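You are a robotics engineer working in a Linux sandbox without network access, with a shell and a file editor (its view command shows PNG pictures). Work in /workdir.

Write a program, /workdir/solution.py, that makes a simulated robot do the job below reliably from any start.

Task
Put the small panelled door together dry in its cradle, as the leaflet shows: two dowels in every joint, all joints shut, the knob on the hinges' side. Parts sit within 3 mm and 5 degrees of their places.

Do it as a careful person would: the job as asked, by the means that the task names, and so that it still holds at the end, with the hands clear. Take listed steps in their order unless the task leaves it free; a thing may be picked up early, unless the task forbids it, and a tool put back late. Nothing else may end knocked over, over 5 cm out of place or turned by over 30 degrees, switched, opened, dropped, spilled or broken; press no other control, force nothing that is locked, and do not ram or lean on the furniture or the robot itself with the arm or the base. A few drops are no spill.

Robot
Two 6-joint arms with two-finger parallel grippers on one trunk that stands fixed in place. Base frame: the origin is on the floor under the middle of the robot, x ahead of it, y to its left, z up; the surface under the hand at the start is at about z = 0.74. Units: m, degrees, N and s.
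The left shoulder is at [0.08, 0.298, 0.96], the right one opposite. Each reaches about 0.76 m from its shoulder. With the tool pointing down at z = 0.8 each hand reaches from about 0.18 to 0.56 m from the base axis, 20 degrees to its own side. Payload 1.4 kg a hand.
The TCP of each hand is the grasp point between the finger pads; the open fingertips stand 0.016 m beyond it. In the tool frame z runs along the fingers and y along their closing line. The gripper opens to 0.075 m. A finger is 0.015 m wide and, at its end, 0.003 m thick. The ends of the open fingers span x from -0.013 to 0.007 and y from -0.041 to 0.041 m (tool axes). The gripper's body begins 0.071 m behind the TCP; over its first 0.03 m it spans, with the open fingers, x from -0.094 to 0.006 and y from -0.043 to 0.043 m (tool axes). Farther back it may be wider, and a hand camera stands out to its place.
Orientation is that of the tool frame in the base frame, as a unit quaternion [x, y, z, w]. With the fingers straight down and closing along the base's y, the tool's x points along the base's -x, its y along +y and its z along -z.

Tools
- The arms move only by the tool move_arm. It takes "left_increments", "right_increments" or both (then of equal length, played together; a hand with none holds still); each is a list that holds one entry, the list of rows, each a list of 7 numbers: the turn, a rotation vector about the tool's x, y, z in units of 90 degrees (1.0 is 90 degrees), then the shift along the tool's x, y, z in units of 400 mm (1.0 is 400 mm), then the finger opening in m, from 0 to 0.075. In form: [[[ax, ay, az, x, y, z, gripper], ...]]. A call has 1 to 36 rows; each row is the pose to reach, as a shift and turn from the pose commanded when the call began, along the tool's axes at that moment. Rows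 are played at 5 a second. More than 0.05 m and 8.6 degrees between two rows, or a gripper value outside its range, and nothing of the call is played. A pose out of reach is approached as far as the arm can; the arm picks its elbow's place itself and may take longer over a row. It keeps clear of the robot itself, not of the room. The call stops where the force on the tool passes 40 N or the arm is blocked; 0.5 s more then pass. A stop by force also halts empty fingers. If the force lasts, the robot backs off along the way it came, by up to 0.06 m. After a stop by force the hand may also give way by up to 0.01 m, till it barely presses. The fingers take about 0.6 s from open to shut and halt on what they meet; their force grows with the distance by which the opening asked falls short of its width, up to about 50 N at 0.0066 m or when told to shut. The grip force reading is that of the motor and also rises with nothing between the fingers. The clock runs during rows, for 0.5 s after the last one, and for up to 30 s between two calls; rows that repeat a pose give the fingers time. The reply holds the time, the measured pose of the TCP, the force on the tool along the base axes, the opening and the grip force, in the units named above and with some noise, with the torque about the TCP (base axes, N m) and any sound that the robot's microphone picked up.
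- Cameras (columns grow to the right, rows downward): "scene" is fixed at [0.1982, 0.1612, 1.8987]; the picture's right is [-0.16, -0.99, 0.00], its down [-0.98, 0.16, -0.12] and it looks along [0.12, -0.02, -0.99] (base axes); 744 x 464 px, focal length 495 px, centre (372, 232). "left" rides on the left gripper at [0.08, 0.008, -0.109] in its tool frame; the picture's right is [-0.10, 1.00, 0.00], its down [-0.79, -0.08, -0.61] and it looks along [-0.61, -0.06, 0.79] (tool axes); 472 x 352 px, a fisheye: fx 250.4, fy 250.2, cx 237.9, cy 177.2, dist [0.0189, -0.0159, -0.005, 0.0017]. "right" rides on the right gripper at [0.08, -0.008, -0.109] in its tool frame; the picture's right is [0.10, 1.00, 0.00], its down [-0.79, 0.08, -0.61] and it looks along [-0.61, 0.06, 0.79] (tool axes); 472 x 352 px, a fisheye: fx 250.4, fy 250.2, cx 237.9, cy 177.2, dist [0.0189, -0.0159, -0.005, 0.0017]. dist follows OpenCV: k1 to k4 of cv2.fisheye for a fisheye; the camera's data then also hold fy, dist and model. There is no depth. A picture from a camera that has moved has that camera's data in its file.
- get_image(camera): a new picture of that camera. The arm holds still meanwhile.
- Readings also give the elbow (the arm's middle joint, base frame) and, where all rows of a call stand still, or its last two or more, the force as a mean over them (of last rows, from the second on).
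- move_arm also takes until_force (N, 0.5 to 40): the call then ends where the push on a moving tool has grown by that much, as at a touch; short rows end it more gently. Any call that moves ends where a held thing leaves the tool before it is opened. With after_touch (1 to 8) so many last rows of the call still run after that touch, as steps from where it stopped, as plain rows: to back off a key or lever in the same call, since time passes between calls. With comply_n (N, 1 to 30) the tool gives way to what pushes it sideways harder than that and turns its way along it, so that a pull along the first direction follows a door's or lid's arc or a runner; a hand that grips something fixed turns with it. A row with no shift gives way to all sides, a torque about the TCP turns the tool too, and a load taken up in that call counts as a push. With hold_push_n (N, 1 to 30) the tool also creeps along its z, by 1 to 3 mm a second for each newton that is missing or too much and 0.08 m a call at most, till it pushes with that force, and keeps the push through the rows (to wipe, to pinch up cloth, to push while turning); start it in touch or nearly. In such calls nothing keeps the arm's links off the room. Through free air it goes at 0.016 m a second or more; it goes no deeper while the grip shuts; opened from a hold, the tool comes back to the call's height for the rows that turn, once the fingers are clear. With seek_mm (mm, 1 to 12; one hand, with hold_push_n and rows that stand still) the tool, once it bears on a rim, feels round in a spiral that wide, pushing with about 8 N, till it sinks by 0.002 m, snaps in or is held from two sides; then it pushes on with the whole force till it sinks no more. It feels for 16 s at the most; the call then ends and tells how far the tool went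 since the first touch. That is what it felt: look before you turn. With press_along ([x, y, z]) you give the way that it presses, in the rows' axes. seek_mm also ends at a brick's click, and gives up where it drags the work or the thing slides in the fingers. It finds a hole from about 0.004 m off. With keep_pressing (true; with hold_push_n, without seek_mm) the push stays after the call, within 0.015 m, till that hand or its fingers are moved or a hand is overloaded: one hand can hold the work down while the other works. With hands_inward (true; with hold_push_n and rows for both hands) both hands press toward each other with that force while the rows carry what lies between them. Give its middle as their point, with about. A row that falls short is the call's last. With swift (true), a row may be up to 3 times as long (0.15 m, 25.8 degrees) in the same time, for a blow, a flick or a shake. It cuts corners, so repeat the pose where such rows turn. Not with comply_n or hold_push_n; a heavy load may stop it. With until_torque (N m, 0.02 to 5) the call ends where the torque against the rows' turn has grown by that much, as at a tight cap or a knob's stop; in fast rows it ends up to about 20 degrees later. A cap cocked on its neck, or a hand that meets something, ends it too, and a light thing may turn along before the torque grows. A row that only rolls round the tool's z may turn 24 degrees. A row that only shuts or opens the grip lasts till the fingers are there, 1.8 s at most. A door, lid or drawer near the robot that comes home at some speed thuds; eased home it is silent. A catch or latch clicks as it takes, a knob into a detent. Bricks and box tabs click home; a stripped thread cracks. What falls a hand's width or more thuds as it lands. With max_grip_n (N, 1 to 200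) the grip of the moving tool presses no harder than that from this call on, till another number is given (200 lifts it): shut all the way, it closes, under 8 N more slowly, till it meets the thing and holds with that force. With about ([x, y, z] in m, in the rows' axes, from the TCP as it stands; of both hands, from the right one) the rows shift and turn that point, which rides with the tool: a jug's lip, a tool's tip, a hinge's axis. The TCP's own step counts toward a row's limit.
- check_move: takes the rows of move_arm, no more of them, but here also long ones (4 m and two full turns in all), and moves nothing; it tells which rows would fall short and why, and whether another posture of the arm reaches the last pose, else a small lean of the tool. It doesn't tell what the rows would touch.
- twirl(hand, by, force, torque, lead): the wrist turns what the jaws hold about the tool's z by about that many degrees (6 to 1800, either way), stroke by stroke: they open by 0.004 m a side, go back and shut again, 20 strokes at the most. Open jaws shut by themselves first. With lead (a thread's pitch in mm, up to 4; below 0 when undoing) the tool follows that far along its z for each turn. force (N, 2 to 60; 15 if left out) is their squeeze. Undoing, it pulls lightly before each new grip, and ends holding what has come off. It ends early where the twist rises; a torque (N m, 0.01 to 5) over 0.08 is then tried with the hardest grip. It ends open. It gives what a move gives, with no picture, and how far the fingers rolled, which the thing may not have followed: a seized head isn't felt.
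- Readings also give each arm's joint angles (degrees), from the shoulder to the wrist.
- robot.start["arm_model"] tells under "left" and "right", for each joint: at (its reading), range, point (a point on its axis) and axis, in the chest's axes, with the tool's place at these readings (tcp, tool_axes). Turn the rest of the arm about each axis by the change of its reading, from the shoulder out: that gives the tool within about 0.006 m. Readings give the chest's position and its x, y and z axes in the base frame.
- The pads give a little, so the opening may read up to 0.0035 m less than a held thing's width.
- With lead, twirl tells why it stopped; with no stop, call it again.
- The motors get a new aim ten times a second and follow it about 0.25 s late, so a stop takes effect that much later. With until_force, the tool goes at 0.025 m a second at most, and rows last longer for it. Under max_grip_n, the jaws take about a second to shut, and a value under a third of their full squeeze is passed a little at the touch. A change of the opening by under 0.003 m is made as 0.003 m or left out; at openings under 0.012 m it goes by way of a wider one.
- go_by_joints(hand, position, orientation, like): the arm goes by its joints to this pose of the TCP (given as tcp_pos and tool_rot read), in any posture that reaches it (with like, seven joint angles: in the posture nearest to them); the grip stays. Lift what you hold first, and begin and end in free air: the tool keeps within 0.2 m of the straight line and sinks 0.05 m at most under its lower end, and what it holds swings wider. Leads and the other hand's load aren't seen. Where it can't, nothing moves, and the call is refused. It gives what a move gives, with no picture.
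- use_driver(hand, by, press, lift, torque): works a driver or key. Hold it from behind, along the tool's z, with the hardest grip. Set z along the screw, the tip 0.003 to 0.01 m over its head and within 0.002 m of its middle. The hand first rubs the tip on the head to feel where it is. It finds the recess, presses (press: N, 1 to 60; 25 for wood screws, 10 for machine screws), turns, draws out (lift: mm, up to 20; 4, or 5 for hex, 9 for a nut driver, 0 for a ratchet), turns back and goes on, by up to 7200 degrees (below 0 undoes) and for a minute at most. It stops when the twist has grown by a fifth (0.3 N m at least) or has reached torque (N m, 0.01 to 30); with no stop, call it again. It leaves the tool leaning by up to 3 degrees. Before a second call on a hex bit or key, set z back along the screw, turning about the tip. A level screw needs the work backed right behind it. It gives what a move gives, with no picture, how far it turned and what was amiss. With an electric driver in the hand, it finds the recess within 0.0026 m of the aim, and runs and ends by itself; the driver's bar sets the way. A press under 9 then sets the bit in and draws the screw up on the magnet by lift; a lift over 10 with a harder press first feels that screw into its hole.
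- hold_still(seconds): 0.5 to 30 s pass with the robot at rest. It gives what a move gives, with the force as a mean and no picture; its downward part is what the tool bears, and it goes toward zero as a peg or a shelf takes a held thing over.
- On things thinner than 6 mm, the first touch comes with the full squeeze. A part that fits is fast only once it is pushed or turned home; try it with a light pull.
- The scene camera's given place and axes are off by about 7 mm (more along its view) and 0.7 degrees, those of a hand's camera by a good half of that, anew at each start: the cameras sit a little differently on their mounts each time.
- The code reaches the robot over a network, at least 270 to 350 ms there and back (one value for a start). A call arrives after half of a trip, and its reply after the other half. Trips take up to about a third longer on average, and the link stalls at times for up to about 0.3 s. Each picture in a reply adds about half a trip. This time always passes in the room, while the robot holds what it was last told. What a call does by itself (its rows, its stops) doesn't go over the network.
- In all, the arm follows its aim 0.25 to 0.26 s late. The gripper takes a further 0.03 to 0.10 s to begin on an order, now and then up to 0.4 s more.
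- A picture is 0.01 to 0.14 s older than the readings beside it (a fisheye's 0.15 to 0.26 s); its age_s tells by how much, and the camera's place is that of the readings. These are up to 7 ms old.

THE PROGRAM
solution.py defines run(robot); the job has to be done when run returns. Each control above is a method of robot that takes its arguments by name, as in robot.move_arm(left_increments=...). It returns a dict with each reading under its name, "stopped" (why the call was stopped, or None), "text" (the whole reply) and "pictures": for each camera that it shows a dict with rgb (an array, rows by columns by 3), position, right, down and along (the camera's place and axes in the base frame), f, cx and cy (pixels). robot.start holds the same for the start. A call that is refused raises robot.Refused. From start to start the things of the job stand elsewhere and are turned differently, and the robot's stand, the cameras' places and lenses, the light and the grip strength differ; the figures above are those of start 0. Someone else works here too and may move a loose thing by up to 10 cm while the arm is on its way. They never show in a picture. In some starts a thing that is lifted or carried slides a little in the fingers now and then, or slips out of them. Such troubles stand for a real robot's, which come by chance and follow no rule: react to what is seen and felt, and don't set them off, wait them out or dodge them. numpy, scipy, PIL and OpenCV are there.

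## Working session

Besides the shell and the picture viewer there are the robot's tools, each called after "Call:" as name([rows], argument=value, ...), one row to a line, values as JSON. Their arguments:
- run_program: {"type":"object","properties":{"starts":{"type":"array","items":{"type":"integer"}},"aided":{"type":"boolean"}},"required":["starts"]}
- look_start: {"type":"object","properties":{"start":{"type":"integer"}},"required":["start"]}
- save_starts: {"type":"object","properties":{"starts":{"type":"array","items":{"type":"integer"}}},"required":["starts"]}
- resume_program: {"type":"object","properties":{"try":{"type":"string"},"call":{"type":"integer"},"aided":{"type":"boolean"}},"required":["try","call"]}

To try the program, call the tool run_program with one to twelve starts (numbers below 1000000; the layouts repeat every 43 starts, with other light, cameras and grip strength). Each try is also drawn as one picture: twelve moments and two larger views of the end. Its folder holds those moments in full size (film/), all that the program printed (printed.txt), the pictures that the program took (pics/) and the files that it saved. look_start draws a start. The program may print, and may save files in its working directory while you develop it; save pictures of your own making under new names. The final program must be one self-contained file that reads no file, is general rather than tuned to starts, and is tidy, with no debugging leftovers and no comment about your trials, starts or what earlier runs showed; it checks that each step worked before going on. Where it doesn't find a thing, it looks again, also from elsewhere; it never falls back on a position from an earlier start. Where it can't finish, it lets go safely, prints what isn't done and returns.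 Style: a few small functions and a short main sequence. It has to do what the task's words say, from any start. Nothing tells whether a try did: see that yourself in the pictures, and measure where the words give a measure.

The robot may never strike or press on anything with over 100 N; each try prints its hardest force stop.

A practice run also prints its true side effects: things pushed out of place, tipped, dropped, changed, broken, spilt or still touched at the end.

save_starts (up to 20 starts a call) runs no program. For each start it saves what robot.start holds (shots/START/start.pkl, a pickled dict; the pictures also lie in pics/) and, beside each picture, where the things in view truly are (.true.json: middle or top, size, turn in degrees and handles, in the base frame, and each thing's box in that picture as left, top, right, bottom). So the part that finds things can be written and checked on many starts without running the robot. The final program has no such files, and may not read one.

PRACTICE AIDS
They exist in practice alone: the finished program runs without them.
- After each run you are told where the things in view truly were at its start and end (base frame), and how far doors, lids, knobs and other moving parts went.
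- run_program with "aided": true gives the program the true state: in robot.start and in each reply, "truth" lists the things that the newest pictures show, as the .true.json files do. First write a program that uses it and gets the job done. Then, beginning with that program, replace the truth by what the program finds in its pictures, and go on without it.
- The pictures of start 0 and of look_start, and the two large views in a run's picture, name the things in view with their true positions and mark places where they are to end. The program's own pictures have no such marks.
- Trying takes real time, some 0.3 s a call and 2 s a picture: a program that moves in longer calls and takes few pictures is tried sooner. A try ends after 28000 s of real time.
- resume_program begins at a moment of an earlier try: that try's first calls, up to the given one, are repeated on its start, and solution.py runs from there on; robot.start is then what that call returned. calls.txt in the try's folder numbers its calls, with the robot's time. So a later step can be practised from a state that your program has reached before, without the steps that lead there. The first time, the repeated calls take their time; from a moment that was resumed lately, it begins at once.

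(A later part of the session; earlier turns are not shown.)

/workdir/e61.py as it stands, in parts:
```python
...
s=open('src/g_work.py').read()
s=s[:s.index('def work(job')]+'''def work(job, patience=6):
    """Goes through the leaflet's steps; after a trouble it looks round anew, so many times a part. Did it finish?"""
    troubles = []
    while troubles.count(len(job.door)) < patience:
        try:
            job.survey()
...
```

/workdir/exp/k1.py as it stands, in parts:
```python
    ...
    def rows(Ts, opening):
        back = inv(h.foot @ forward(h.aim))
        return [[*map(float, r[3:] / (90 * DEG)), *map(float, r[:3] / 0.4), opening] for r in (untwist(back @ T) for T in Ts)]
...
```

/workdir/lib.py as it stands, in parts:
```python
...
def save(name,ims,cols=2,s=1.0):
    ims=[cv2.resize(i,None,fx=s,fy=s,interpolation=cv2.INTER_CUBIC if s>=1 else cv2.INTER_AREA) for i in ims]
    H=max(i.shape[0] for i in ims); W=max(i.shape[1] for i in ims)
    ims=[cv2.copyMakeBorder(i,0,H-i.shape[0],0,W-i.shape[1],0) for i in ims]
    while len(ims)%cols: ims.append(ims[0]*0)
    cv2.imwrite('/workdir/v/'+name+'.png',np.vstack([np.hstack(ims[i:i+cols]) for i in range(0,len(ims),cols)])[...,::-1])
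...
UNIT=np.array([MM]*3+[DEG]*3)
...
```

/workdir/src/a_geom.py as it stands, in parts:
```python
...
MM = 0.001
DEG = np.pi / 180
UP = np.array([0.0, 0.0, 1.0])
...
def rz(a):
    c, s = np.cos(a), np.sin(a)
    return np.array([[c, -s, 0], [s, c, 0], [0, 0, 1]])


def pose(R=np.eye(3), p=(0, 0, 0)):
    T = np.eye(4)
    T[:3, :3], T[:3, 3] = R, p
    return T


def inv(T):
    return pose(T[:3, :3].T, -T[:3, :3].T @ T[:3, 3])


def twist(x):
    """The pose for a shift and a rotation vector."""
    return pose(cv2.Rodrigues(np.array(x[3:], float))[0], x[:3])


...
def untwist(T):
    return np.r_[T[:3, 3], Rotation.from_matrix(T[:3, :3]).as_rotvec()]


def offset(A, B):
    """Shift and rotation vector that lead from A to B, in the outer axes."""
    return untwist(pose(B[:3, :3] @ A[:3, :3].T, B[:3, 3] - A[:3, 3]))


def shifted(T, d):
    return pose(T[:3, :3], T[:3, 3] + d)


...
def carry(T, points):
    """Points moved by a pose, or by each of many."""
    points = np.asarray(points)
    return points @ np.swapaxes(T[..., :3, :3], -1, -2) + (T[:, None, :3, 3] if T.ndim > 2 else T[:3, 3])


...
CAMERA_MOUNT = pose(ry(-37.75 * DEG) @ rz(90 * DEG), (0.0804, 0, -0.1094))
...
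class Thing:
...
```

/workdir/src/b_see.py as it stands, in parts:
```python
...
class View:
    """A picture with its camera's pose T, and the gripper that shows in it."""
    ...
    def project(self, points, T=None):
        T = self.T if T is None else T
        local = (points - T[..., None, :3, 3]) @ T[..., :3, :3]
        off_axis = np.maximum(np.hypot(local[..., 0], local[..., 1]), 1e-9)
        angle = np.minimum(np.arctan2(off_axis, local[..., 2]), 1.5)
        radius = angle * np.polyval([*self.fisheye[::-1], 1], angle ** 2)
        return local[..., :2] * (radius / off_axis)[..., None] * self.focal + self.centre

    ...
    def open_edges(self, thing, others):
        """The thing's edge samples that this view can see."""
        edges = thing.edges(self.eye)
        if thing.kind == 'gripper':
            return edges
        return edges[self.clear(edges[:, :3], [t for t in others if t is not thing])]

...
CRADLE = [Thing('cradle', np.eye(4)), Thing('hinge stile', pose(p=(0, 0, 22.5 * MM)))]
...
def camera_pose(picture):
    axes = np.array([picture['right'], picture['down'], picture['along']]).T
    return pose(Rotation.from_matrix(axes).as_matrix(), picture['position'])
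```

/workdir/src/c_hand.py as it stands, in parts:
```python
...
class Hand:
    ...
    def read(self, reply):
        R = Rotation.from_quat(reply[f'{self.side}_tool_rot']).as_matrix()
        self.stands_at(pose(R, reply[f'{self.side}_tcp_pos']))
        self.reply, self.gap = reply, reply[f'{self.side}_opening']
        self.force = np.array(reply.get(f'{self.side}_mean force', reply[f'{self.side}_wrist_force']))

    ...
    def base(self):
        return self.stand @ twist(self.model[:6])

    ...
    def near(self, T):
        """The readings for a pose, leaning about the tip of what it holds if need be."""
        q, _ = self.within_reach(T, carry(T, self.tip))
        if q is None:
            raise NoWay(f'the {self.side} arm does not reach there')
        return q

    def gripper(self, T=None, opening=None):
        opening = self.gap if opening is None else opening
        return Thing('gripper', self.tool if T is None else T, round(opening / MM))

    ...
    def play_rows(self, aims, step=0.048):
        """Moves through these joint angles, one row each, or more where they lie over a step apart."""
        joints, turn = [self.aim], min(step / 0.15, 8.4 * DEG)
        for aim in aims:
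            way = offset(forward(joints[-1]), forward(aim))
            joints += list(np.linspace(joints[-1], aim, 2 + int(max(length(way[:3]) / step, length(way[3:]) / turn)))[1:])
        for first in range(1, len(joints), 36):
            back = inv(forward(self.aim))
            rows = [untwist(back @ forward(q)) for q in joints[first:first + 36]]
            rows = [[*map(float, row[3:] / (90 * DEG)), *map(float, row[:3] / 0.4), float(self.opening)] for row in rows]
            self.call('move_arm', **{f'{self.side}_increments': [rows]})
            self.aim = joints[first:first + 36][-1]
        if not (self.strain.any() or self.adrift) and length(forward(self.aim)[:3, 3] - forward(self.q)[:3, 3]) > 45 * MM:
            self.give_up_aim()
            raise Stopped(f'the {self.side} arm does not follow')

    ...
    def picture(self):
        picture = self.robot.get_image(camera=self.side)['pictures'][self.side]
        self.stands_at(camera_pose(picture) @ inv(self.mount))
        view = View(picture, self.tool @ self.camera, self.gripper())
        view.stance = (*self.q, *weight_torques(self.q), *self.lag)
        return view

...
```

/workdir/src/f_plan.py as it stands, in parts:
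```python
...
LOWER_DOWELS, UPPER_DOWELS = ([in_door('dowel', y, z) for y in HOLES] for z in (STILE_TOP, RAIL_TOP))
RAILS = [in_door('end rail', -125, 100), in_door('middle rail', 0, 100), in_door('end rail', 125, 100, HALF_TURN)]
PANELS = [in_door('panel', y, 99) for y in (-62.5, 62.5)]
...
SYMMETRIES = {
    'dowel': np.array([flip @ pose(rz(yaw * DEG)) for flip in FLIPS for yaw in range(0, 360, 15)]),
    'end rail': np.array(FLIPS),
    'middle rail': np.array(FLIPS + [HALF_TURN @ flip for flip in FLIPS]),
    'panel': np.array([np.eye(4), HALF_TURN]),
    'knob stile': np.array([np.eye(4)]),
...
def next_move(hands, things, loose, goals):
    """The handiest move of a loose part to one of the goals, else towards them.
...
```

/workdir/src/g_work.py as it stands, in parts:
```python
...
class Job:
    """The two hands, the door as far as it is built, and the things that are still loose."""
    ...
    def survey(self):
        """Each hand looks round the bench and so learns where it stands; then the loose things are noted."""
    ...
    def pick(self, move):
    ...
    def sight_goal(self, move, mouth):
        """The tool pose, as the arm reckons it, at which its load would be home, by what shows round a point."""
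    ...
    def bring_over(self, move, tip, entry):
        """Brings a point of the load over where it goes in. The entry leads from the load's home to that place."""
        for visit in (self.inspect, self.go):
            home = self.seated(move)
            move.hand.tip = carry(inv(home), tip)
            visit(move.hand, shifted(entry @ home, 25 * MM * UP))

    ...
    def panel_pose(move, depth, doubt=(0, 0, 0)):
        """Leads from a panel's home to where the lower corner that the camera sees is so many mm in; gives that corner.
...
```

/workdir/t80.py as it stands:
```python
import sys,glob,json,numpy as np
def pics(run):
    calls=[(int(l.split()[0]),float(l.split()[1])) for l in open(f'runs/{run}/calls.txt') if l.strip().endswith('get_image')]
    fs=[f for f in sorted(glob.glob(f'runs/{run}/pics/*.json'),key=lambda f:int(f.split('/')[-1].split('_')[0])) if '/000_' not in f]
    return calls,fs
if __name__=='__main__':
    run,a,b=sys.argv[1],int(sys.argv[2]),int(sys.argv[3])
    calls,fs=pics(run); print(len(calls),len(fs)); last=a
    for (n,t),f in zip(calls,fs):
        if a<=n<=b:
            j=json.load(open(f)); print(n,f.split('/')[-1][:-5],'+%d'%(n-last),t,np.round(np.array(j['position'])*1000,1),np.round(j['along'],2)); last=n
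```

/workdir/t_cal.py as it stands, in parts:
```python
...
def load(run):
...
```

View /workdir/v/a.png

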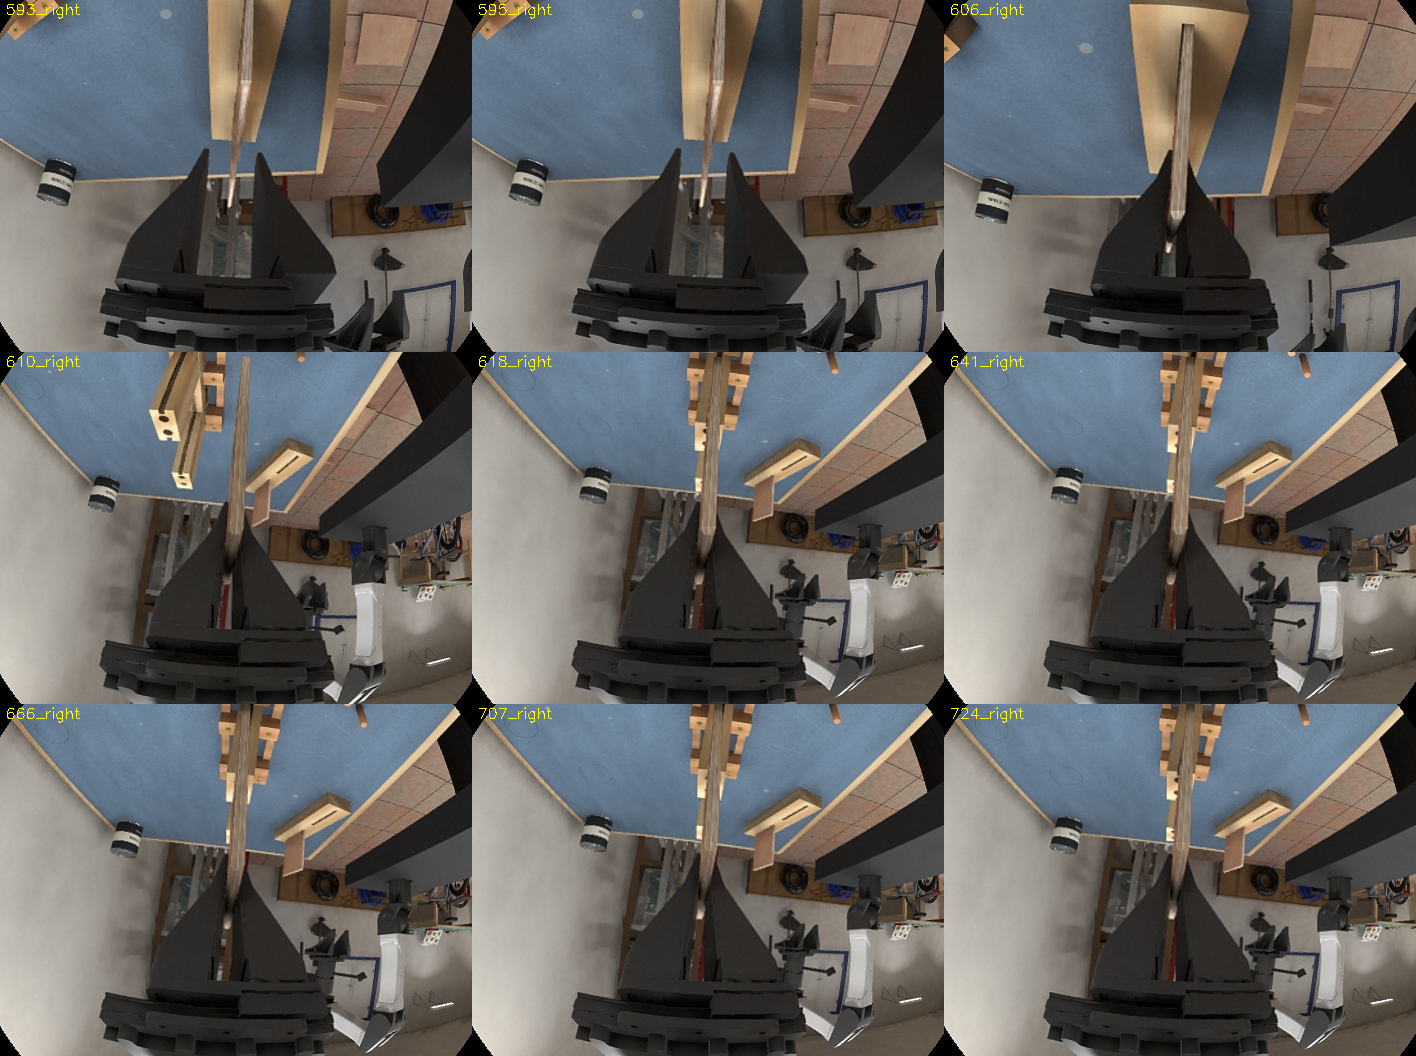

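View /workdir/v/b.png

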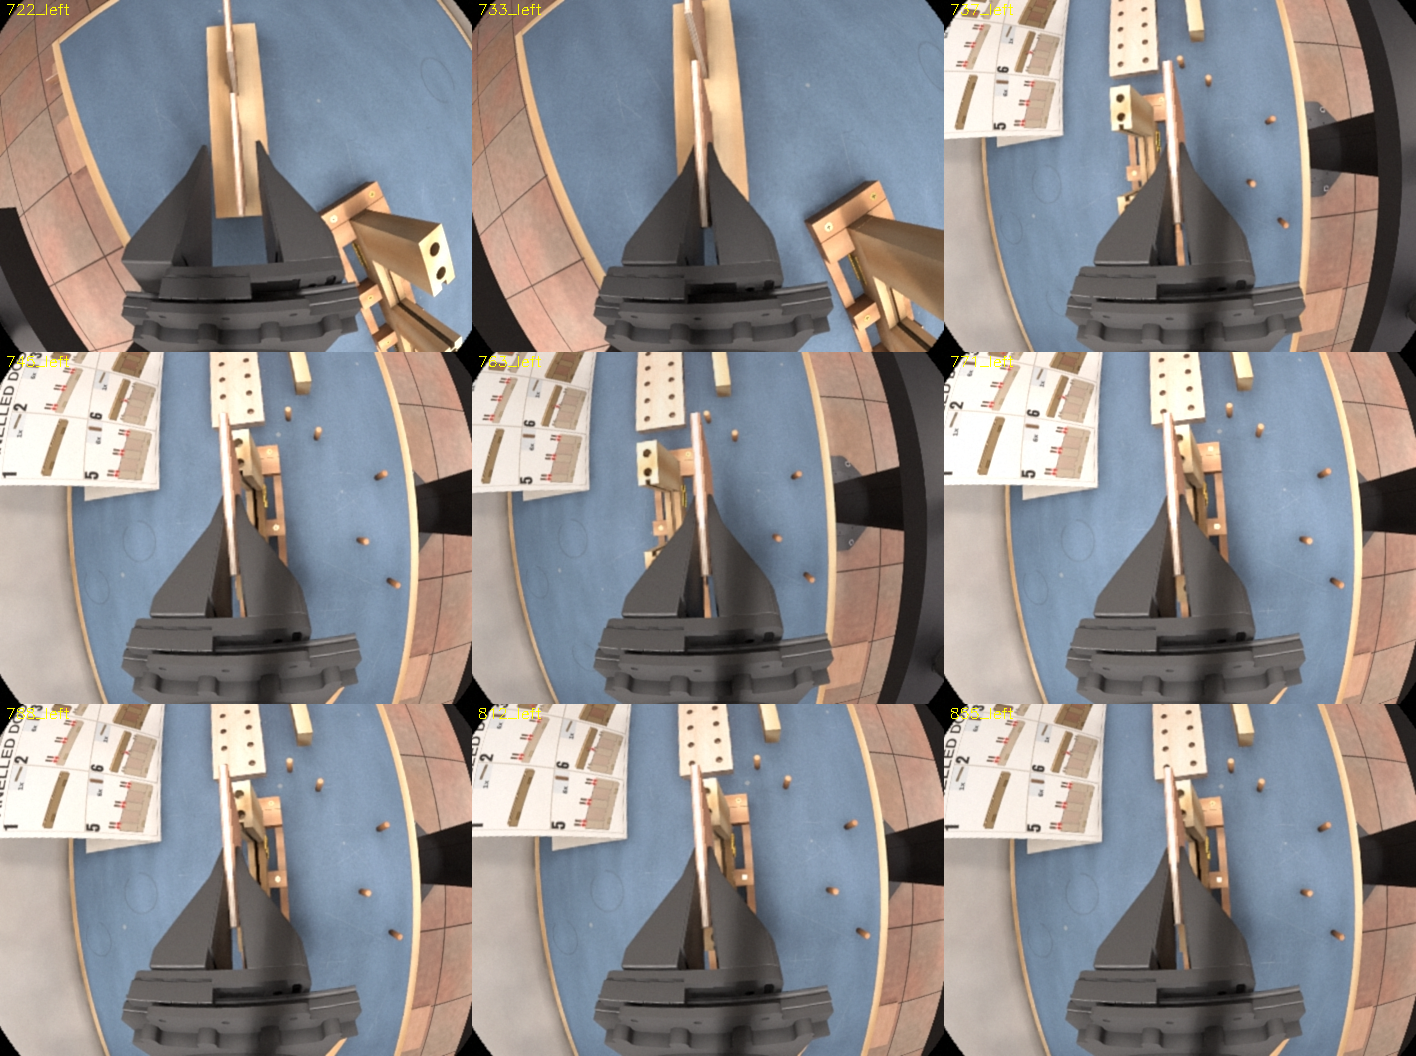

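```bash
cd /workdir && cat t19.py | head -30; cat lib.py | sed -n 5,60p; cat snaps.py | head -40; python t80.py 047_start5114 0 460 | awk '{printf "%s:%s ",$1,$2}'; echo;  python t80.py 047_start28340 0 500 | awk '{printf "%s:%s ",$1,$2}'
```

```text
from t9 import *
def setup(st):
    bench=pose(p=(*B[st][:2,3],.74)); H=hands_for(st,bench); T=things_for(st,bench)
    ks=[k for k in T if k.kind=='knob stile'][0]
    if (ks.T[0,0]>0)==(st in (3,5,11,12,14,30,37,39)): ks.T=ks.T@HALF_TURN
    ks.T[:3,3]+=ks.T[:3,0]*0.011
    return H,[k for k in T if k.kind!='hinge stile'],[*CRADLE,Thing('trunk',inv(bench))],bench
def gd(g): G=g.T; return 'y%d p%d z%d'%(np.arctan2(-G[0,1],G[1,1])/DEG,np.arcsin(G[2,0]*-1)/DEG,G[2,3]/MM)+' %d'%(G[1,3]/MM)
def show(P,t,fn):
    for h in P.hands:
        c=sorted(((fn(h,t,g)[0]+g.cost,gd(g)) for g in GRIPS[t.family]))
        print('   ',h.side[0],[(round(float(a),1),b) for a,b in c if a<1e9][:9])
if __name__=='__main__':
  for st in (3,26,32):
    H,T,F,b=setup(st); pp=[k for k in T if k.kind=='panel']; P=Planner(H,F+RAILS+pp)
    for k in pp: print(st,'panel',carry(b,k.at),'yaw %.0f'%(np.arctan2(k.T[1,0],k.T[0,0])/DEG)); show(P,k,P.take)
    for k in PANELS: print(st,'goal',k.at); show(P,k,P.put)
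    ims=[cv2.resize(i,None,fx=s,fy=s,interpolation=cv2.INTER_CUBIC if s>=1 else cv2.INTER_AREA) for i in ims]
    H=max(i.shape[0] for i in ims); W=max(i.shape[1] for i in ims)
    ims=[cv2.copyMakeBorder(i,0,H-i.shape[0],0,W-i.shape[1],0) for i in ims]
    while len(ims)%cols: ims.append(ims[0]*0)
    cv2.imwrite('/workdir/v/'+name+'.png',np.vstack([np.hstack(ims[i:i+cols]) for i in range(0,len(ims),cols)])[...,::-1])
def mkview(d):
    v=View.__new__(View); v.__dict__=dict(d); v.gripper=d['gripper'] and Thing('gripper',*d['gripper']); return v
def overlay(v,things,s=2,col=(255,0,0),others=None):
    im=cv2.resize(v.rgb,None,fx=s,fy=s,interpolation=cv2.INTER_CUBIC)
    for t in things:
        e=v.open_edges(t,[o for o in (others or things) if o.kind!='gripper'])
        for u in v.project(carry(t.T,e[:,:3])): cv2.circle(im,tuple((((u+.5)*s-.5)*16).astype(int)),10,col,-1,shift=4)
    return im
UNIT=np.array([MM]*3+[DEG]*3)
def log(*a): print(*a)
def cut(v,point,r=60,s=3,things=(),others=None):
    u=v.project(np.array([point]))[0]
    if not v.shows(u): return None
    M=np.array([[s,0,(r-u[0])*s],[0,s,(r-u[1])*s]],float)
    im=cv2.warpAffine(v.rgb,M,(2*r*s,2*r*s),flags=cv2.INTER_CUBIC)
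    for t in things:
        for p in v.project(v.open_edges(t,[o for o in (others or things) if o.kind!='gripper'])[:,:3]): cv2.circle(im,tuple(((M@[*p,1])*16).astype(int)),10,(0,255,0),-1,shift=4)
    return im
def truth(st):
    return json.load(open(f'/workdir/shots/{st}/pics/000_scene.true.json'))['things']
def views_of(st):
    return [mkview(d) for d in pickle.load(open(f'/workdir/runs/019_start{st}/cal.pkl','rb'))['views']]
from lib import *
def load(run):
    out=[]; f=open(sorted(glob.glob(f'/workdir/runs/{run}*/snaps.pkl'))[0],'rb')
    while True:
        try: d=pickle.load(f)
        except EOFError: break
        d['view']['rgb']=cv2.imdecode(d['view']['rgb'],1); d['v']=mkview(d['view']); d['T']=[Thing(*t) for t in d['things']]; out.append(d)
    return out
def draw(d,s=2,marks=True):
    v=d['v']; im=cv2.resize(v.rgb,None,fx=s,fy=s,interpolation=cv2.INTER_CUBIC)
    for t in d['T'] if marks else []:
        for u in v.project(v.open_edges(t,d['T'])[:,:3]): cv2.circle(im,tuple((((u+.5)*s-.5)*16).astype(int)),10,(0,255,0),-1,shift=4)
    return im
if __name__=='__main__':
    S=load(sys.argv[1])
    if len(sys.argv)==2: print([(i,d['tag'],d['call']) for i,d in enumerate(S)])
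    else: save('m',[draw(S[abs(int(k))],2,k[0]!='-')[:480,270:670] for k in sys.argv[2:]],3)
232:232 5:006_left 8:010_left 11:013_left 14:017_left 17:022_left 20:026_left 23:030_left 26:034_left 29:038_left 32:042_left 35:046_left 38:050_left 41:053_left 45:059_right 48:063_right 51:066_right 54:070_right 57:074_right 60:077_right 63:081_right 66:085_right 69:088_right 72:092_right 75:096_right 78:099_right 81:103_right 90:113_right 93:116_right 97:121_right 102:126_right 120:148_right 129:158_right 132:161_right 136:165_right 141:171_right 157:189_right 166:198_right 169:202_right 172:205_right 177:210_right 195:231_left 204:240_left 207:244_left 211:248_left 216:253_left 232:271_left 240:279_left 243:282_left 247:287_left 252:292_left 269:310_right 277:319_right 280:322_right 283:325_right 288:330_right 306:350_right 311:355_right 315:359_right 324:368_right 328:373_right 332:377_right 337:382_right 353:399_left 363:409_left 372:419_left 375:422_left 378:425_left 381:428_left 384:431_left 387:435_left 390:438_left 393:441_left 396:444_left 399:447_left 402:450_left 405:453_left 408:457_left 412:461_right 415:464_right 418:467_right 421:470_right 424:473_right 427:476_right 430:480_right 433:483_right 436:486_right 439:489_right 442:492_right 445:495_right 448:499_right 451:502_right 454:505_right 
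261:261 5:006_left 8:010_left 11:013_left 14:017_left 17:021_left 20:025_left 23:029_left 26:033_left 29:037_left 32:041_left 35:045_left 38:048_left 42:054_right 45:058_right 48:061_right 51:065_right 54:069_right 57:073_right 60:076_right 63:080_right 66:083_right 69:087_right 72:091_right 75:094_right 79:099_left 88:109_left 91:113_left 94:116_left 99:122_left 116:142_right 124:151_right 127:154_right 131:159_right 136:164_right 152:182_right 161:192_right 164:195_right 167:199_right 172:204_right 189:223_right 197:232_right 200:235_right 204:239_right 209:245_right 229:267_left 238:276_left 241:280_left 244:283_left 249:288_left 265:305_left 274:315_left 277:318_left 280:321_left 285:326_left 302:344_left 304:346_left 306:348_left 314:357_left 317:360_left 320:363_left 323:366_left 326:370_left 329:373_left 332:376_left 335:379_left 338:382_left 341:385_left 344:389_left 348:393_right 351:396_right 354:399_right 357:402_right 360:405_right 363:409_right 366:412_right 369:415_right 372:418_right 375:421_right 378:424_right 381:427_right 386:433_left 388:435_left 390:437_left 398:445_left 401:448_left 404:452_left 407:455_left 410:458_left 413:461_left 416:464_left 419:467_left 422:471_left 425:474_left 428:477_left 432:481_right 435:484_right 438:487_right 441:490_right 444:494_right 447:497_right 450:500_right 453:503_right 456:506_right 459:509_right 462:512_right 465:515_right 470:521_left 475:526_left 480:531_right 488:540_right 491:543_right 
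```

```bash
cd /workdir && cat > rp.py <<'E'
# offline replay of perception on the pictures of an unlogged run
from lib import *
import lib, t80, types
SN=[]
class REC: count=0
def snap(tag,view,things):
    v=View.__new__(View); v.__dict__=dict(rgb=view.rgb,T=view.T.copy(),focal=view.focal,centre=view.centre,fisheye=view.fisheye,gripper=Thing('gripper',view.gripper.T.copy(),view.gripper.opening))
    SN.append(dict(tag=tag,call=REC.count,v=v,T=[Thing(t.kind,t.T.copy()) for t in things]))
QUIET=[False]
def log(*a):
    if not QUIET[0] and not str(a[0]).startswith(('    route','      steer')): print(*a)
def compare(job): print('stock',[(t.kind[:3],*(t.at/MM).round().astype(int).tolist()) for t in job.loose if t.kind!='dowel'])
lib.__dict__.update(snap=snap,log=log,REC=REC,compare=compare)
class Replay:
    class Refused(Exception): pass
    def __init__(s,run):
        s.run=run; calls,fs=t80.pics(run); s.pics=[(n,f) for (n,_),f in zip(calls,fs)]; s.k=0; s.width=0
        s.cmd={}; s.open={'left':.075,'right':.075}
        for side,sg in (('left',1),('right',-1)):
            j=json.load(open(f'runs/{run}/pics/000_{side}.json')); s.cmd[side]=camera_pose(j)@inv(pose(rz(sg*5.65*DEG))@CAMERA_MOUNT)
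        s.start=s.reply()
    def seek(s,n): s.k=[k for k,(c,_) in enumerate(s.pics) if c>=n][0]
    def reply(s):
        r={'stopped':None}
        for side,T in s.cmd.items():
            r.update({f'{side}_tool_rot':Rotation.from_matrix(T[:3,:3]).as_quat(),f'{side}_tcp_pos':T[:3,3],f'{side}_opening':s.open[side] or s.width,f'{side}_wrist_force':[0,0,0]})
        return r
    def move_arm(s,**kw):
        for side in s.cmd:
            if rows:=kw.get(side+'_increments'):
                r=np.array(rows[0][-1]); s.cmd[side]=s.cmd[side]@twist(np.r_[r[3:6]*.4,r[:3]*90*DEG]); s.open[side]=r[6]
        return s.reply()
    def go_by_joints(s,hand,position,orientation):
        s.cmd[hand]=pose(Rotation.from_quat(orientation).as_matrix(),position); return s.reply()
    def get_image(s,camera):
        n,f=s.pics[s.k]; s.k+=1; REC.count=n; assert camera in f,(camera,f)
        j=json.load(open(f)); j['rgb']=cv2.imread(f[:-4]+'png')[...,::-1].copy()
        return {'pictures':{camera:j}}
def keep(job,name):
    pickle.dump(dict(hands=[{k:v for k,v in h.__dict__.items() if k not in('robot','reply')} for h in job.hands],loose=[(t.kind,t.T,0,t.shades) for t in job.loose],trunk=job.trunk and job.trunk.T,surveys=job.surveys,cmd=job.hands[0].robot.cmd),open(f'v/{name}.pkl','wb'))
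def back(run,name):
    S=pickle.load(open(f'v/{name}.pkl','rb')); rb=Replay(run); job=Job(rb); rb.cmd=S['cmd']
    for h,d in zip(job.hands,S['hands']): h.__dict__.update(d)
    job.loose=[Thing(*t) for t in S['loose']]; job.trunk=Thing('trunk',S['trunk']) if S['trunk'] is not None else None; job.surveys=S['surveys']; job.busy=job.hands[1]
    return rb,job
def draw(d,s=2,marks=True):
    v=d['v']; im=cv2.resize(v.rgb,None,fx=s,fy=s,interpolation=cv2.INTER_CUBIC)
    for t in d['T'] if marks else []:
        for u in v.project(v.open_edges(t,d['T'])[:,:3]): cv2.circle(im,tuple((((u+.5)*s-.5)*16).astype(int)),10,(0,255,0),-1,shift=4)
    return im
if __name__=='__main__':
    run=sys.argv[1]; rb=Replay(run); job=Job(rb); QUIET[0]=True
    job.survey()
    for n,nd in zip(sys.argv[2::2],sys.argv[3::2]):
        job.door=list(CRADLE)+(LOWER_DOWELS+RAILS)[:int(nd)]; rb.seek(int(n)); job.survey()
    for h in job.hands: print(h.side,len(h.sightings),h.base[:3,3]/MM,h.model[6:12]/DEG,h.model[24:]/UNIT,len(h.finger_fits))
    keep(job,run)
E
(OMP_NUM_THREADS=1 python rp.py 047_start5114 370 6 > a.txt 2>&1 &); OMP_NUM_THREADS=1 python rp.py 047_start28340 312 6 396 6; sleep 2; cat a.txt
```

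```text
stock [('lea', 186, -338, 10), ('rac', 20, -325, 11), ('kno', -92, -419, 23), ('sta', -61, 316, 14), ('pan', -36, 370, 66), ('pan', -87, 262, 66), ('end', -204, 356, 55), ('mid', 189, 139, 55), ('end', -158, 134, 55)]
Traceback (most recent call last):
  File "/workdir/rp.py", line 55, in <module>
    job.door=list(CRADLE)+(LOWER_DOWELS+RAILS)[:int(nd)]; rb.seek(int(n)); job.survey()
                                                                           ~~~~~~~~~~^^
  File "/workdir/src/g_work.py", line 112, in survey
    own.append(hand.picture())
               ~~~~~~~~~~~~^^
  File "/workdir/src/c_hand.py", line 226, in picture
    picture = self.robot.get_image(camera=self.side)['pictures'][self.side]
              ~~~~~~~~~~~~~~~~~~~~^^^^^^^^^^^^^^^^^^
  File "/workdir/rp.py", line 36, in get_image
    n,f=s.pics[s.k]; s.k+=1; REC.count=n; assert camera in f,(camera,f)
                                                 ^^^^^^^^^^^
AssertionError: ('right', 'runs/047_start28340/pics/389_left.json')
```

```bash
cd /workdir && cat a.txt | tail -3; (OMP_NUM_THREADS=1 python rp.py 047_start5114 > a.txt 2>&1 &); OMP_NUM_THREADS=1 python rp.py 047_start28340; sleep 3; cat a.txt; python t80.py 047_start28340 650 770 | cut -c1-30 | tr '\n' ' '
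```

```text
stock [('lea', 186, -338, 10), ('rac', 20, -325, 11), ('kno', -92, -419, 23), ('sta', -61, 316, 14), ('pan', -36, 370, 66), ('pan', -87, 262, 66), ('end', -204, 356, 55), ('mid', 189, 139, 55), ('end', -158, 134, 55)]
left 12 [-504.9   232.56  215.17] [ 0.    0.03 -1.98 -2.79 -1.43  0.95] [ 3.25  2.07  3.84  0.06  0.12 -0.24] 12
right 11 [-478.24 -367.96  218.11] [ 0.   -0.17  0.09  1.53 -1.9   0.07] [-1.38 -1.66 -3.64 -0.18 -0.04  0.01] 12
stock [('lea', 199, -363, 10), ('rac', 20, -325, 11), ('kno', -142, -234, 23), ('sta', -163, 313, 14), ('pan', -146, 369, 66), ('pan', -180, 255, 67), ('mid', -56, 288, 55), ('end', 123, -8, 55), ('end', 20, 224, 55)]
left 13 [-434.28  330.7   216.06] [ 0.    0.15  0.03  0.36 -0.19  1.07] [3.78 0.6  3.21 0.37 0.1  0.08] 13
right 11 [-434.26 -267.67  218.53] [ 0.   -0.07  0.7  -0.49 -2.57 -0.89] [ 4.15 -1.68  2.91  0.22 -0.3  -0.01] 12
 215.5 ] [ 0.    0.22  0.02  0.45 -0.12  1.08] [3.83 0.53 3.05 0.33 0.08 0.09] 25
right 21 [-434.17 -267.92  219.16] [ 0.   -0.06  0.85 -0.59 -2.63 -0.95] [ 4.13 -1.67  2.87  0.22 -0.28  0.03] 23
261 261 656 713_left +6 1347.2 [ 393.3 661 718_left +5 1353.4 [ 403.9 665 722_left +4 1364.5 [ 468.4 667 724_left +2 1366.1 [ 468.4 676 733_left +9 1377.3 [474.6  680 737_left +4 1390.3 [ 468.7 683 740_left +3 1394.1 [ 515.9 688 745_left +5 1399.9 [ 524.9 703 761_left +15 1420.1 [ 470. 705 763_left +2 1421.6 [ 470.  708 766_left +3 1425.4 [ 515.8 713 771_left +5 1431.2 [ 525.  720 778_left +7 1440.7 [ 464.  722 780_left +2 1442.2 [ 464.2 725 783_left +3 1446.0 [ 516.8 730 788_left +5 1451.8 [ 524.  744 802_left +14 1470.2 [ 464. 746 804_left +2 1471.8 [ 466.8 749 807_left +3 1475.5 [ 513.2 754 812_left +5 1481.4 [ 523.9 768 827_left +14 1500.4 [ 467. 770 829_left +2 1501.9 [ 467.3 
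```

```bash
cd /workdir && cat > t81.py <<'E'
from rp import *
run=sys.argv[1]; rb,job=back(run,run); rb.width=.004
job.door=list(CRADLE)+LOWER_DOWELS+RAILS; job.loose=[t for t in job.loose if t.family not in('dowel','rail')]
rb.seek({'047_start5114':539,'047_start28340':665}[run]); job.busy=None
job.picture=lambda hand: hand.picture()
def pic2(hand):
    # the real run took a second picture where a dowel seemed gone
    n,f=rb.pics[rb.k]
    if rb.pics[rb.k+1][0]==n+2: rb.k+=1
    return hand.picture()
job.picture=pic2
m=next_move(job.hands,job.things,job.loose,PANELS); h=m.hand
print(h.side,m.thing.at/MM,m.goal.at/MM,m.cost,'grip',untwist(m.grip.T)/UNIT,m.grip.short)
job.pick(m)
def rel(): 
    d=offset(inv(m.grip.T)[None][0] if True else 0,h.load.T); return d/UNIT
L0=h.load.T.copy()
def show(tag): print('   >',tag,REC.count,'load vs first (tool axes)',offset(L0,h.load.T)/UNIT)
for k in range(6):
    entry,corner=job.panel_pose(m,0,(0,0,0))
    job.bring_over(m,corner,entry); show('inspect')
    for _ in range(2):
        home=job.sight_goal(m,carry(entry,corner)); show('goal')
        v=SN[-1]['v']; P=v.gripper.T@h.load.T
        print('      panel vs goal',offset(m.goal.T@max(SYMMETRIES['panel'],key=lambda S:(S[:3,:3]*P[:3,:3]).sum()),P)/UNIT)
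pickle.dump(SN,open(f'v/{run}_sn.pkl','wb'))
E
OMP_NUM_THREADS=1 python t81.py 047_start5114 2>&1 | cut -c1-150
```

```text
right [-180.01  255.14   66.55] [  0.  -62.5  99. ] 5.786075898331062 grip [   0.      0.     30.   -109.16  109.16   31.3 ] 0.0
  hover [-0.48  0.2  -0.08  0.11 -0.03 -0.57] 0.52 168
  hover [ 0.75  2.19  0.24  0.39 -0.08 -0.85] 0.63 179
  shut 4.0 [-1.07 -1.91 65.01 -0.41  0.08  0.87]
  load [-0.01 -0.02  0.   -0.2   0.02  0.35] 0.69 164
Traceback (most recent call last):
  File "/workdir/t81.py", line 21, in <module>
    job.bring_over(m,corner,entry); show('inspect')
    ~~~~~~~~~~~~~~^^^^^^^^^^^^^^^^
  File "/workdir/src/g_work.py", line 222, in bring_over
    visit(move.hand, shifted(entry @ home, 25 * MM * UP))
    ~~~~~^^^^^^^^^^^^^^^^^^^^^^^^^^^^^^^^^^^^^^^^^^^^^^^^
  File "/workdir/src/g_work.py", line 194, in inspect
    self.go(hand, min((shifted(T, (x * MM, y * MM, 0)) for x in (-70, -95, -120, 0) for y in (0, -40, 40)), key=clutter))
    ~~~~~~~^^^^^^^^^^^^^^^^^^^^^^^^^^^^^^^^^^^^^^^^^^^^^^^^^^^^^^^^^^^^^^^^^^^^^^^^^^^^^^^^^^^^^^^^^^^^^^^^^^^^^^^^^^^^^^
  File "/workdir/src/g_work.py", line 49, in go
    up, across, down = route(hand, T, Surroundings(self.things), height or self.ceiling(), opening)
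                       ~~~~~^^^^^^^^^^^^^^^^^^^^^^^^^^^^^^^^^^^^^^^^^^^^^^^^^^^^^^^^^^^^^^^^^^^^^^^
  File "/workdir/src/f_plan.py", line 308, in route
    lifts = np.array([rise(T, 12 * MM) for T in ends])
                      ~~~~^^^^^^^^^^^^
  File "/workdir/src/f_plan.py", line 300, in rise
    while gap(q := hand.near(shifted(T, lift * UP))) < margin or hand.lowest(hand.tool_at(q)) < height - 3 * MM:
                   ~~~~~~~~~^^^^^^^^^^^^^^^^^^^^^^^
  File "/workdir/src/c_hand.py", line 84, in near
    raise NoWay(f'the {self.side} arm does not reach there')
lib.NoWay: the right arm does not reach there
```

```bash
cd /workdir && OMP_NUM_THREADS=1 python t81.py 047_start28340 2>&1 | cut -c1-150 | head -64
```

```text
left [-86.93 261.56  66.1 ] [  0.  -62.5  99. ] 20.552171586400416 grip [   0.     24.     45.    104.09 -104.09   37.89] 0.026000000000000002
  hover [-0.69  1.45  0.34  0.82  1.92  0.34] 0.41 164
  hover [ 0.13  1.   -1.39  0.35  1.21 -1.11] 0.37 160
  shut 4.0 [-0.43  0.45 -2.11  0.2   0.26  0.03]
  load [0. 0. 0. 0. 0. 0.] 0.0 0
Traceback (most recent call last):
  File "/workdir/t81.py", line 21, in <module>
    job.bring_over(m,corner,entry); show('inspect')
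    ~~~~~~~~~~~~~~^^^^^^^^^^^^^^^^
  File "/workdir/src/g_work.py", line 222, in bring_over
    visit(move.hand, shifted(entry @ home, 25 * MM * UP))
    ~~~~~^^^^^^^^^^^^^^^^^^^^^^^^^^^^^^^^^^^^^^^^^^^^^^^^
  File "/workdir/src/g_work.py", line 194, in inspect
    self.go(hand, min((shifted(T, (x * MM, y * MM, 0)) for x in (-70, -95, -120, 0) for y in (0, -40, 40)), key=clutter))
    ~~~~~~~^^^^^^^^^^^^^^^^^^^^^^^^^^^^^^^^^^^^^^^^^^^^^^^^^^^^^^^^^^^^^^^^^^^^^^^^^^^^^^^^^^^^^^^^^^^^^^^^^^^^^^^^^^^^^^
  File "/workdir/src/g_work.py", line 49, in go
    up, across, down = route(hand, T, Surroundings(self.things), height or self.ceiling(), opening)
                       ~~~~~^^^^^^^^^^^^^^^^^^^^^^^^^^^^^^^^^^^^^^^^^^^^^^^^^^^^^^^^^^^^^^^^^^^^^^^
  File "/workdir/src/f_plan.py", line 308, in route
    lifts = np.array([rise(T, 12 * MM) for T in ends])
                      ~~~~^^^^^^^^^^^^
  File "/workdir/src/f_plan.py", line 300, in rise
    while gap(q := hand.near(shifted(T, lift * UP))) < margin or hand.lowest(hand.tool_at(q)) < height - 3 * MM:
                   ~~~~~~~~~^^^^^^^^^^^^^^^^^^^^^^^
  File "/workdir/src/c_hand.py", line 84, in near
    raise NoWay(f'the {self.side} arm does not reach there')
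lib.NoWay: the left arm does not reach there
```

```bash
cd /workdir && python - <<'E'
s=open('t81.py').read()
s=s.replace("job.picture=pic2\n","job.go=lambda hand,T,height=None,opening=None: (setattr(hand,'opening',hand.opening if opening is None else opening),hand.go_by_joints(hand.near(shifted(T,.004*UP))),hand.play_rows([hand.near(T)]))\n")
s=s.replace("L0=h.load","job.picture=pic2\nL0=h.load")
open('t81.py','w').write(s)
E
OMP_NUM_THREADS=1 python t81.py 047_start5114 2>&1 | cut -c1-150 | head -70
```

```text
right [-180.01  255.14   66.55] [  0.  -62.5  99. ] 5.786075898331062 grip [   0.      0.     30.   -109.16  109.16   31.3 ] 0.0
  hover [-0.61 -0.11 -0.08  0.15 -0.   -0.59] 0.51 168
  hover [-0.54  0.23 -0.08  0.11 -0.03 -0.57] 0.51 168
  shut 4.0 [ 0.02 -0.09 -0.06 -0.03 -0.01 -0.01]
  load [ 0.83 -0.08  0.06 -0.15 -0.27 -0.12] 0.77 98
  load [-0.01  0.29 -0.18 -0.22  0.06 -0.04] 0.57 147
  SLID [-0.1   0.13 -4.31 -0.26  0.75  0.02] 0.69
   > inspect 555 load vs first (tool axes) [ 2.99  0.19  3.16  0.17  0.75 -0.2 ]
  locate [-0.16 -0.29  0.33  0.14  0.14 -0.13] 0.96 324
  load [ 0.07 -0.12 -0.18  0.19 -0.03 -0.04] 0.55 146
  seat [0. 0. 0.] 0.0 0
   > goal 558 load vs first (tool axes) [ 3.05  0.18  3.35  0.06  0.72 -0.04]
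      panel vs goal [ -5.37  -2.74 135.66   9.16  -2.3   -0.79]
  locate [-0.24  0.02  0.3   0.2   0.16 -0.11] 0.95 324
  load [ 0.04 -0.    0.1  -0.12  0.1   0.03] 0.48 146
  seat [ 0.   -0.43 -0.  ] 1.0 1
   > goal 563 load vs first (tool axes) [ 3.    0.11  3.27  0.13  0.82 -0.14]
      panel vs goal [ -3.9   -2.36 119.85   9.39  -2.82  -0.67]
  load [ 0.05 -0.04 -0.17  0.04 -0.11  0.03] 0.65 146
   > inspect 578 load vs first (tool axes) [ 3.02  0.1   3.47  0.08  0.71 -0.14]
  locate [ 0.04 -0.1   0.21  0.19  0.18 -0.06] 0.94 352
  load [ 0.02  0.01 -0.07  0.12 -0.02 -0.02] 0.5 146
  seat [0. 0. 0.] 0.0 0
   > goal 581 load vs first (tool axes) [ 3.05  0.18  3.54  0.    0.69 -0.04]
      panel vs goal [ -7.05  -1.99 134.33   9.06  -2.38  -0.19]
  locate [-0.26  0.29  0.48  0.16  0.17 -0.04] 0.94 332
  load [ 0.02 -0.    0.15 -0.03  0.11 -0.05] 0.54 139
  seat [-0.87 -0.21 -0.  ] 1.0 7
   > goal 586 load vs first (tool axes) [ 2.99  0.15  3.4   0.06  0.8  -0.03]
      panel vs goal [ -3.41  -3.86 119.5    9.09  -3.27  -0.23]
  load [-0.24  0.2  -0.57 -0.27  1.62  0.02] 0.63 146
  SLID [-0.07  0.22 -0.22 -0.28  1.99  0.  ] 0.65
   > inspect 602 load vs first (tool axes) [ 4.14  0.22  2.87  0.21  2.79 -0.28]
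  locate [-0.28  0.66  0.31  0.16  0.16  0.03] 0.93 316
  load [ 0.07 -0.09  0.12  0.16  0.02 -0.09] 0.46 131
  seat [0. 0. 0.] 0.0 0
   > goal 605 load vs first (tool axes) [ 4.03  0.21  2.82  0.15  2.81 -0.12]
      panel vs goal [ -6.51  -1.88 138.98   6.19  -2.55  -1.38]
  locate [ 0.12 -0.46  0.36  0.14  0.13 -0.07] 0.94 331
  load [ 0.02 -0.04 -0.09  0.15 -0.04 -0.08] 0.43 131
  seat [0. 0. 0.] 0.0 0
   > goal 610 load vs first (tool axes) [4.06 0.26 2.91 0.08 2.78 0.04]
      panel vs goal [ -2.8   -4.94 124.74   6.24  -3.33  -1.29]
  load [-0.03  0.17 -0.16 -0.32 -0.03  0.11] 0.59 130
   > inspect 625 load vs first (tool axes) [ 4.16  0.26  3.02  0.26  2.74 -0.24]
  locate [-0.55  0.26 -0.    0.18  0.19 -0.05] 0.95 367
  load [ 0.05  0.01  0.06  0.07 -0.    0.01] 0.53 130
  seat [0. 0. 0.] 0.0 0
   > goal 628 load vs first (tool axes) [ 4.08  0.31  3.01  0.2   2.74 -0.21]
      panel vs goal [ -7.37  -3.83 138.11   5.74  -2.35   0.63]
  locate [-0.29  0.09  0.02  0.19  0.16 -0.04] 0.95 347
  load [ 0.03 -0.13 -0.04  0.19 -0.02 -0.12] 0.39 131
  seat [0. 0. 0.] 0.0 0
   > goal 633 load vs first (tool axes) [4.07 0.28 3.07 0.13 2.73 0.01]
      panel vs goal [ -3.69  -3.69 125.7    6.17  -3.42   1.08]
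  load [-0.01  0.15 -0.12 -0.29  0.05  0.1 ] 0.6 130
   > inspect 642 load vs first (tool axes) [ 4.18  0.27  3.13  0.29  2.77 -0.25]
  locate [-0.45  0.06 -0.08  0.21  0.21 -0.11] 0.95 349
  load [ 0.06 -0.04  0.07  0.11  0.    0.02] 0.54 130
  seat [0. 0. 0.] 0.0 0
   > goal 645 load vs first (tool axes) [ 4.09  0.3   3.12  0.2   2.77 -0.19]
      panel vs goal [ -6.65  -2.85 134.57   7.29  -2.32  -0.22]
  locate [-0.04 -0.58  0.46  0.21  0.18 -0.16] 0.95 309
  load [ 0.    0.03 -0.05 -0.02 -0.02 -0.04] 0.5 131
  seat [0. 0. 0.] 0.0 0
   > goal 650 load vs first (tool axes) [ 4.11  0.31  3.16  0.24  2.75 -0.18]
      panel vs goal [ -2.99  -2.72 124.06   7.89  -3.44  -0.5 ]
  load [ 0.03  0.09  0.1  -0.14 -0.07  0.02] 0.57 130
   > inspect 659 load vs first (tool axes) [ 3.98  0.31  3.13  0.34  2.68 -0.29]
  locate [-0.45  0.17  0.07  0.23  0.19 -0.11] 0.93 348
```

```bash
cd /workdir && OMP_NUM_THREADS=1 python t81.py 047_start28340 2>&1 | cut -c1-150 | head -50
```

```text
left [-86.93 261.56  66.1 ] [  0.  -62.5  99. ] 20.552171586400416 grip [   0.     24.     45.    104.09 -104.09   37.89] 0.026000000000000002
  hover [-0.71  1.54  0.33  0.83  1.92  0.2 ] 0.41 164
  hover [-0.69  1.45  0.34  0.82  1.92  0.34] 0.41 164
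  shut 4.0 [ 0.2  -0.09  0.07 -0.03 -0.06 -0.  ]
  load [ 0.68 -0.11 -0.1   0.2  -0.07 -0.07] 0.76 103
  load [ 0.14  0.3  -0.4  -0.26  0.22  0.05] 0.84 109
   > inspect 680 load vs first (tool axes) [-0.17  0.1   0.31  0.25  0.22  0.1 ]
  locate [-3.26  0.33 -1.27  0.22  0.36 -0.27] 0.76 352
  load [-0.09 -0.    0.06 -0.08  0.02  0.  ] 0.68 114
  seat [-0.13  0.19  0.  ] 0.89 61
   > goal 683 load vs first (tool axes) [-0.05  0.02  0.33  0.32  0.23  0.14]
      panel vs goal [-14.16  -0.97 140.04   2.35  -8.29   0.16]
  locate [-4.54  0.32 -1.27  0.26  0.26 -0.17] 0.77 396
  load [ 0.21 -0.03 -0.1  -0.07 -0.04 -0.03] 0.69 113
  seat [-0.07  0.16  0.  ] 0.92 83
   > goal 688 load vs first (tool axes) [-0.31 -0.05  0.27  0.36  0.2   0.22]
      panel vs goal [ -7.66  -0.61 126.84   2.73  -7.97   0.44]
  load [-0.01 -0.01 -0.06  0.13  0.43 -0.01] 0.78 113
   > inspect 705 load vs first (tool axes) [-0.01  0.06  0.47  0.25  0.63  0.13]
  locate [-3.94  0.77 -2.07  0.27  0.26 -0.18] 0.77 366
  load [-0.04  0.02  0.02 -0.04  0.    0.  ] 0.67 114
  seat [-0.13  0.26 -0.  ] 0.85 66
   > goal 708 load vs first (tool axes) [0.04 0.05 0.47 0.28 0.63 0.16]
      panel vs goal [-14.24   0.07 140.28   2.43  -8.61   0.16]
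  locate [-4.5   3.95 -2.51  0.13  0.39  0.  ] 0.7 360
  load [-0.06  0.01  0.04 -0.04  0.01  0.04] 0.77 113
  seat [-0.55  0.18  0.  ] 0.82 63
   > goal 713 load vs first (tool axes) [0.11 0.01 0.48 0.34 0.63 0.15]
      panel vs goal [ -9.12  -0.22 117.38   2.68  -7.22   0.37]
  load [ 0.09 -0.01 -0.2   0.05  0.26 -0.02] 0.8 113
   > inspect 722 load vs first (tool axes) [0.11 0.05 0.68 0.3  0.89 0.12]
  locate [-4.37  0.84 -1.69  0.14  0.22 -0.11] 0.79 393
  load [-0.04  0.    0.01 -0.04  0.01 -0.  ] 0.72 113
  seat [-0.12  0.16 -0.  ] 0.93 80
   > goal 725 load vs first (tool axes) [0.16 0.02 0.7  0.33 0.89 0.15]
      panel vs goal [-12.82   0.41 143.19   2.02  -8.97   0.36]
  locate [ 5.1   3.67  2.08 -0.06  1.33 -0.1 ] 0.34 406
  locate [0.67 0.93 0.08 0.32 0.23 0.01] 0.7 390
  load [ 0.02 -0.01 -0.01  0.07  0.01 -0.02] 0.79 113
  seat [-0.11 -0.07  0.  ] 0.73 145
   > goal 746 load vs first (tool axes) [0.15 0.08 0.7  0.26 0.91 0.13]
      panel vs goal [-71.82  -3.83 149.87   5.51  -3.97   0.03]
  load [-0.02  0.04  0.16 -0.12 -0.04  0.01] 0.66 113
   > inspect 749 load vs first (tool axes) [ 0.23 -0.01  0.57  0.36  0.87  0.2 ]
  locate [-5.11  1.87 -2.56  0.22  0.24 -0.17] 0.71 365
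  load [-0.08 -0.01  0.03  0.04  0.01  0.02] 0.76 113
  seat [-0.2   0.21  0.  ] 0.85 61
   > goal 754 load vs first (tool axes) [0.32 0.01 0.6  0.34 0.88 0.16]
      panel vs goal [-10.65  -0.73 122.29   3.05  -7.44   0.43]
  locate [0.23 1.44 0.   0.25 0.18 0.01] 0.68 396
```

```bash
cd /workdir && cat > t82.py <<'E'
from rp import *
SN=pickle.load(open(f'v/{sys.argv[1]}_sn.pkl','rb'))
want=[a.split(':') for a in sys.argv[3:]]
x0,x1,y0,y1,s=eval(sys.argv[2])
ims=[]
for tag,call in want:
    d=[d for d in SN if d['tag']==tag.strip('-') and d['call']==int(call)][0]
    im=draw(d,s,tag[0]!='-')[y0*s:y1*s,x0*s:x1*s].copy(); cv2.putText(im,tag+call,(3,14),0,.5,(255,255,0),1); ims.append(im)
save('m',ims,len(ims))
E
OMP_NUM_THREADS=1 python t82.py 047_start5114 "205,265,0,250,4" load:552 load:555 -load:555 goal:563 load:578 load:602 -load:602
```

```text
(no output)
```

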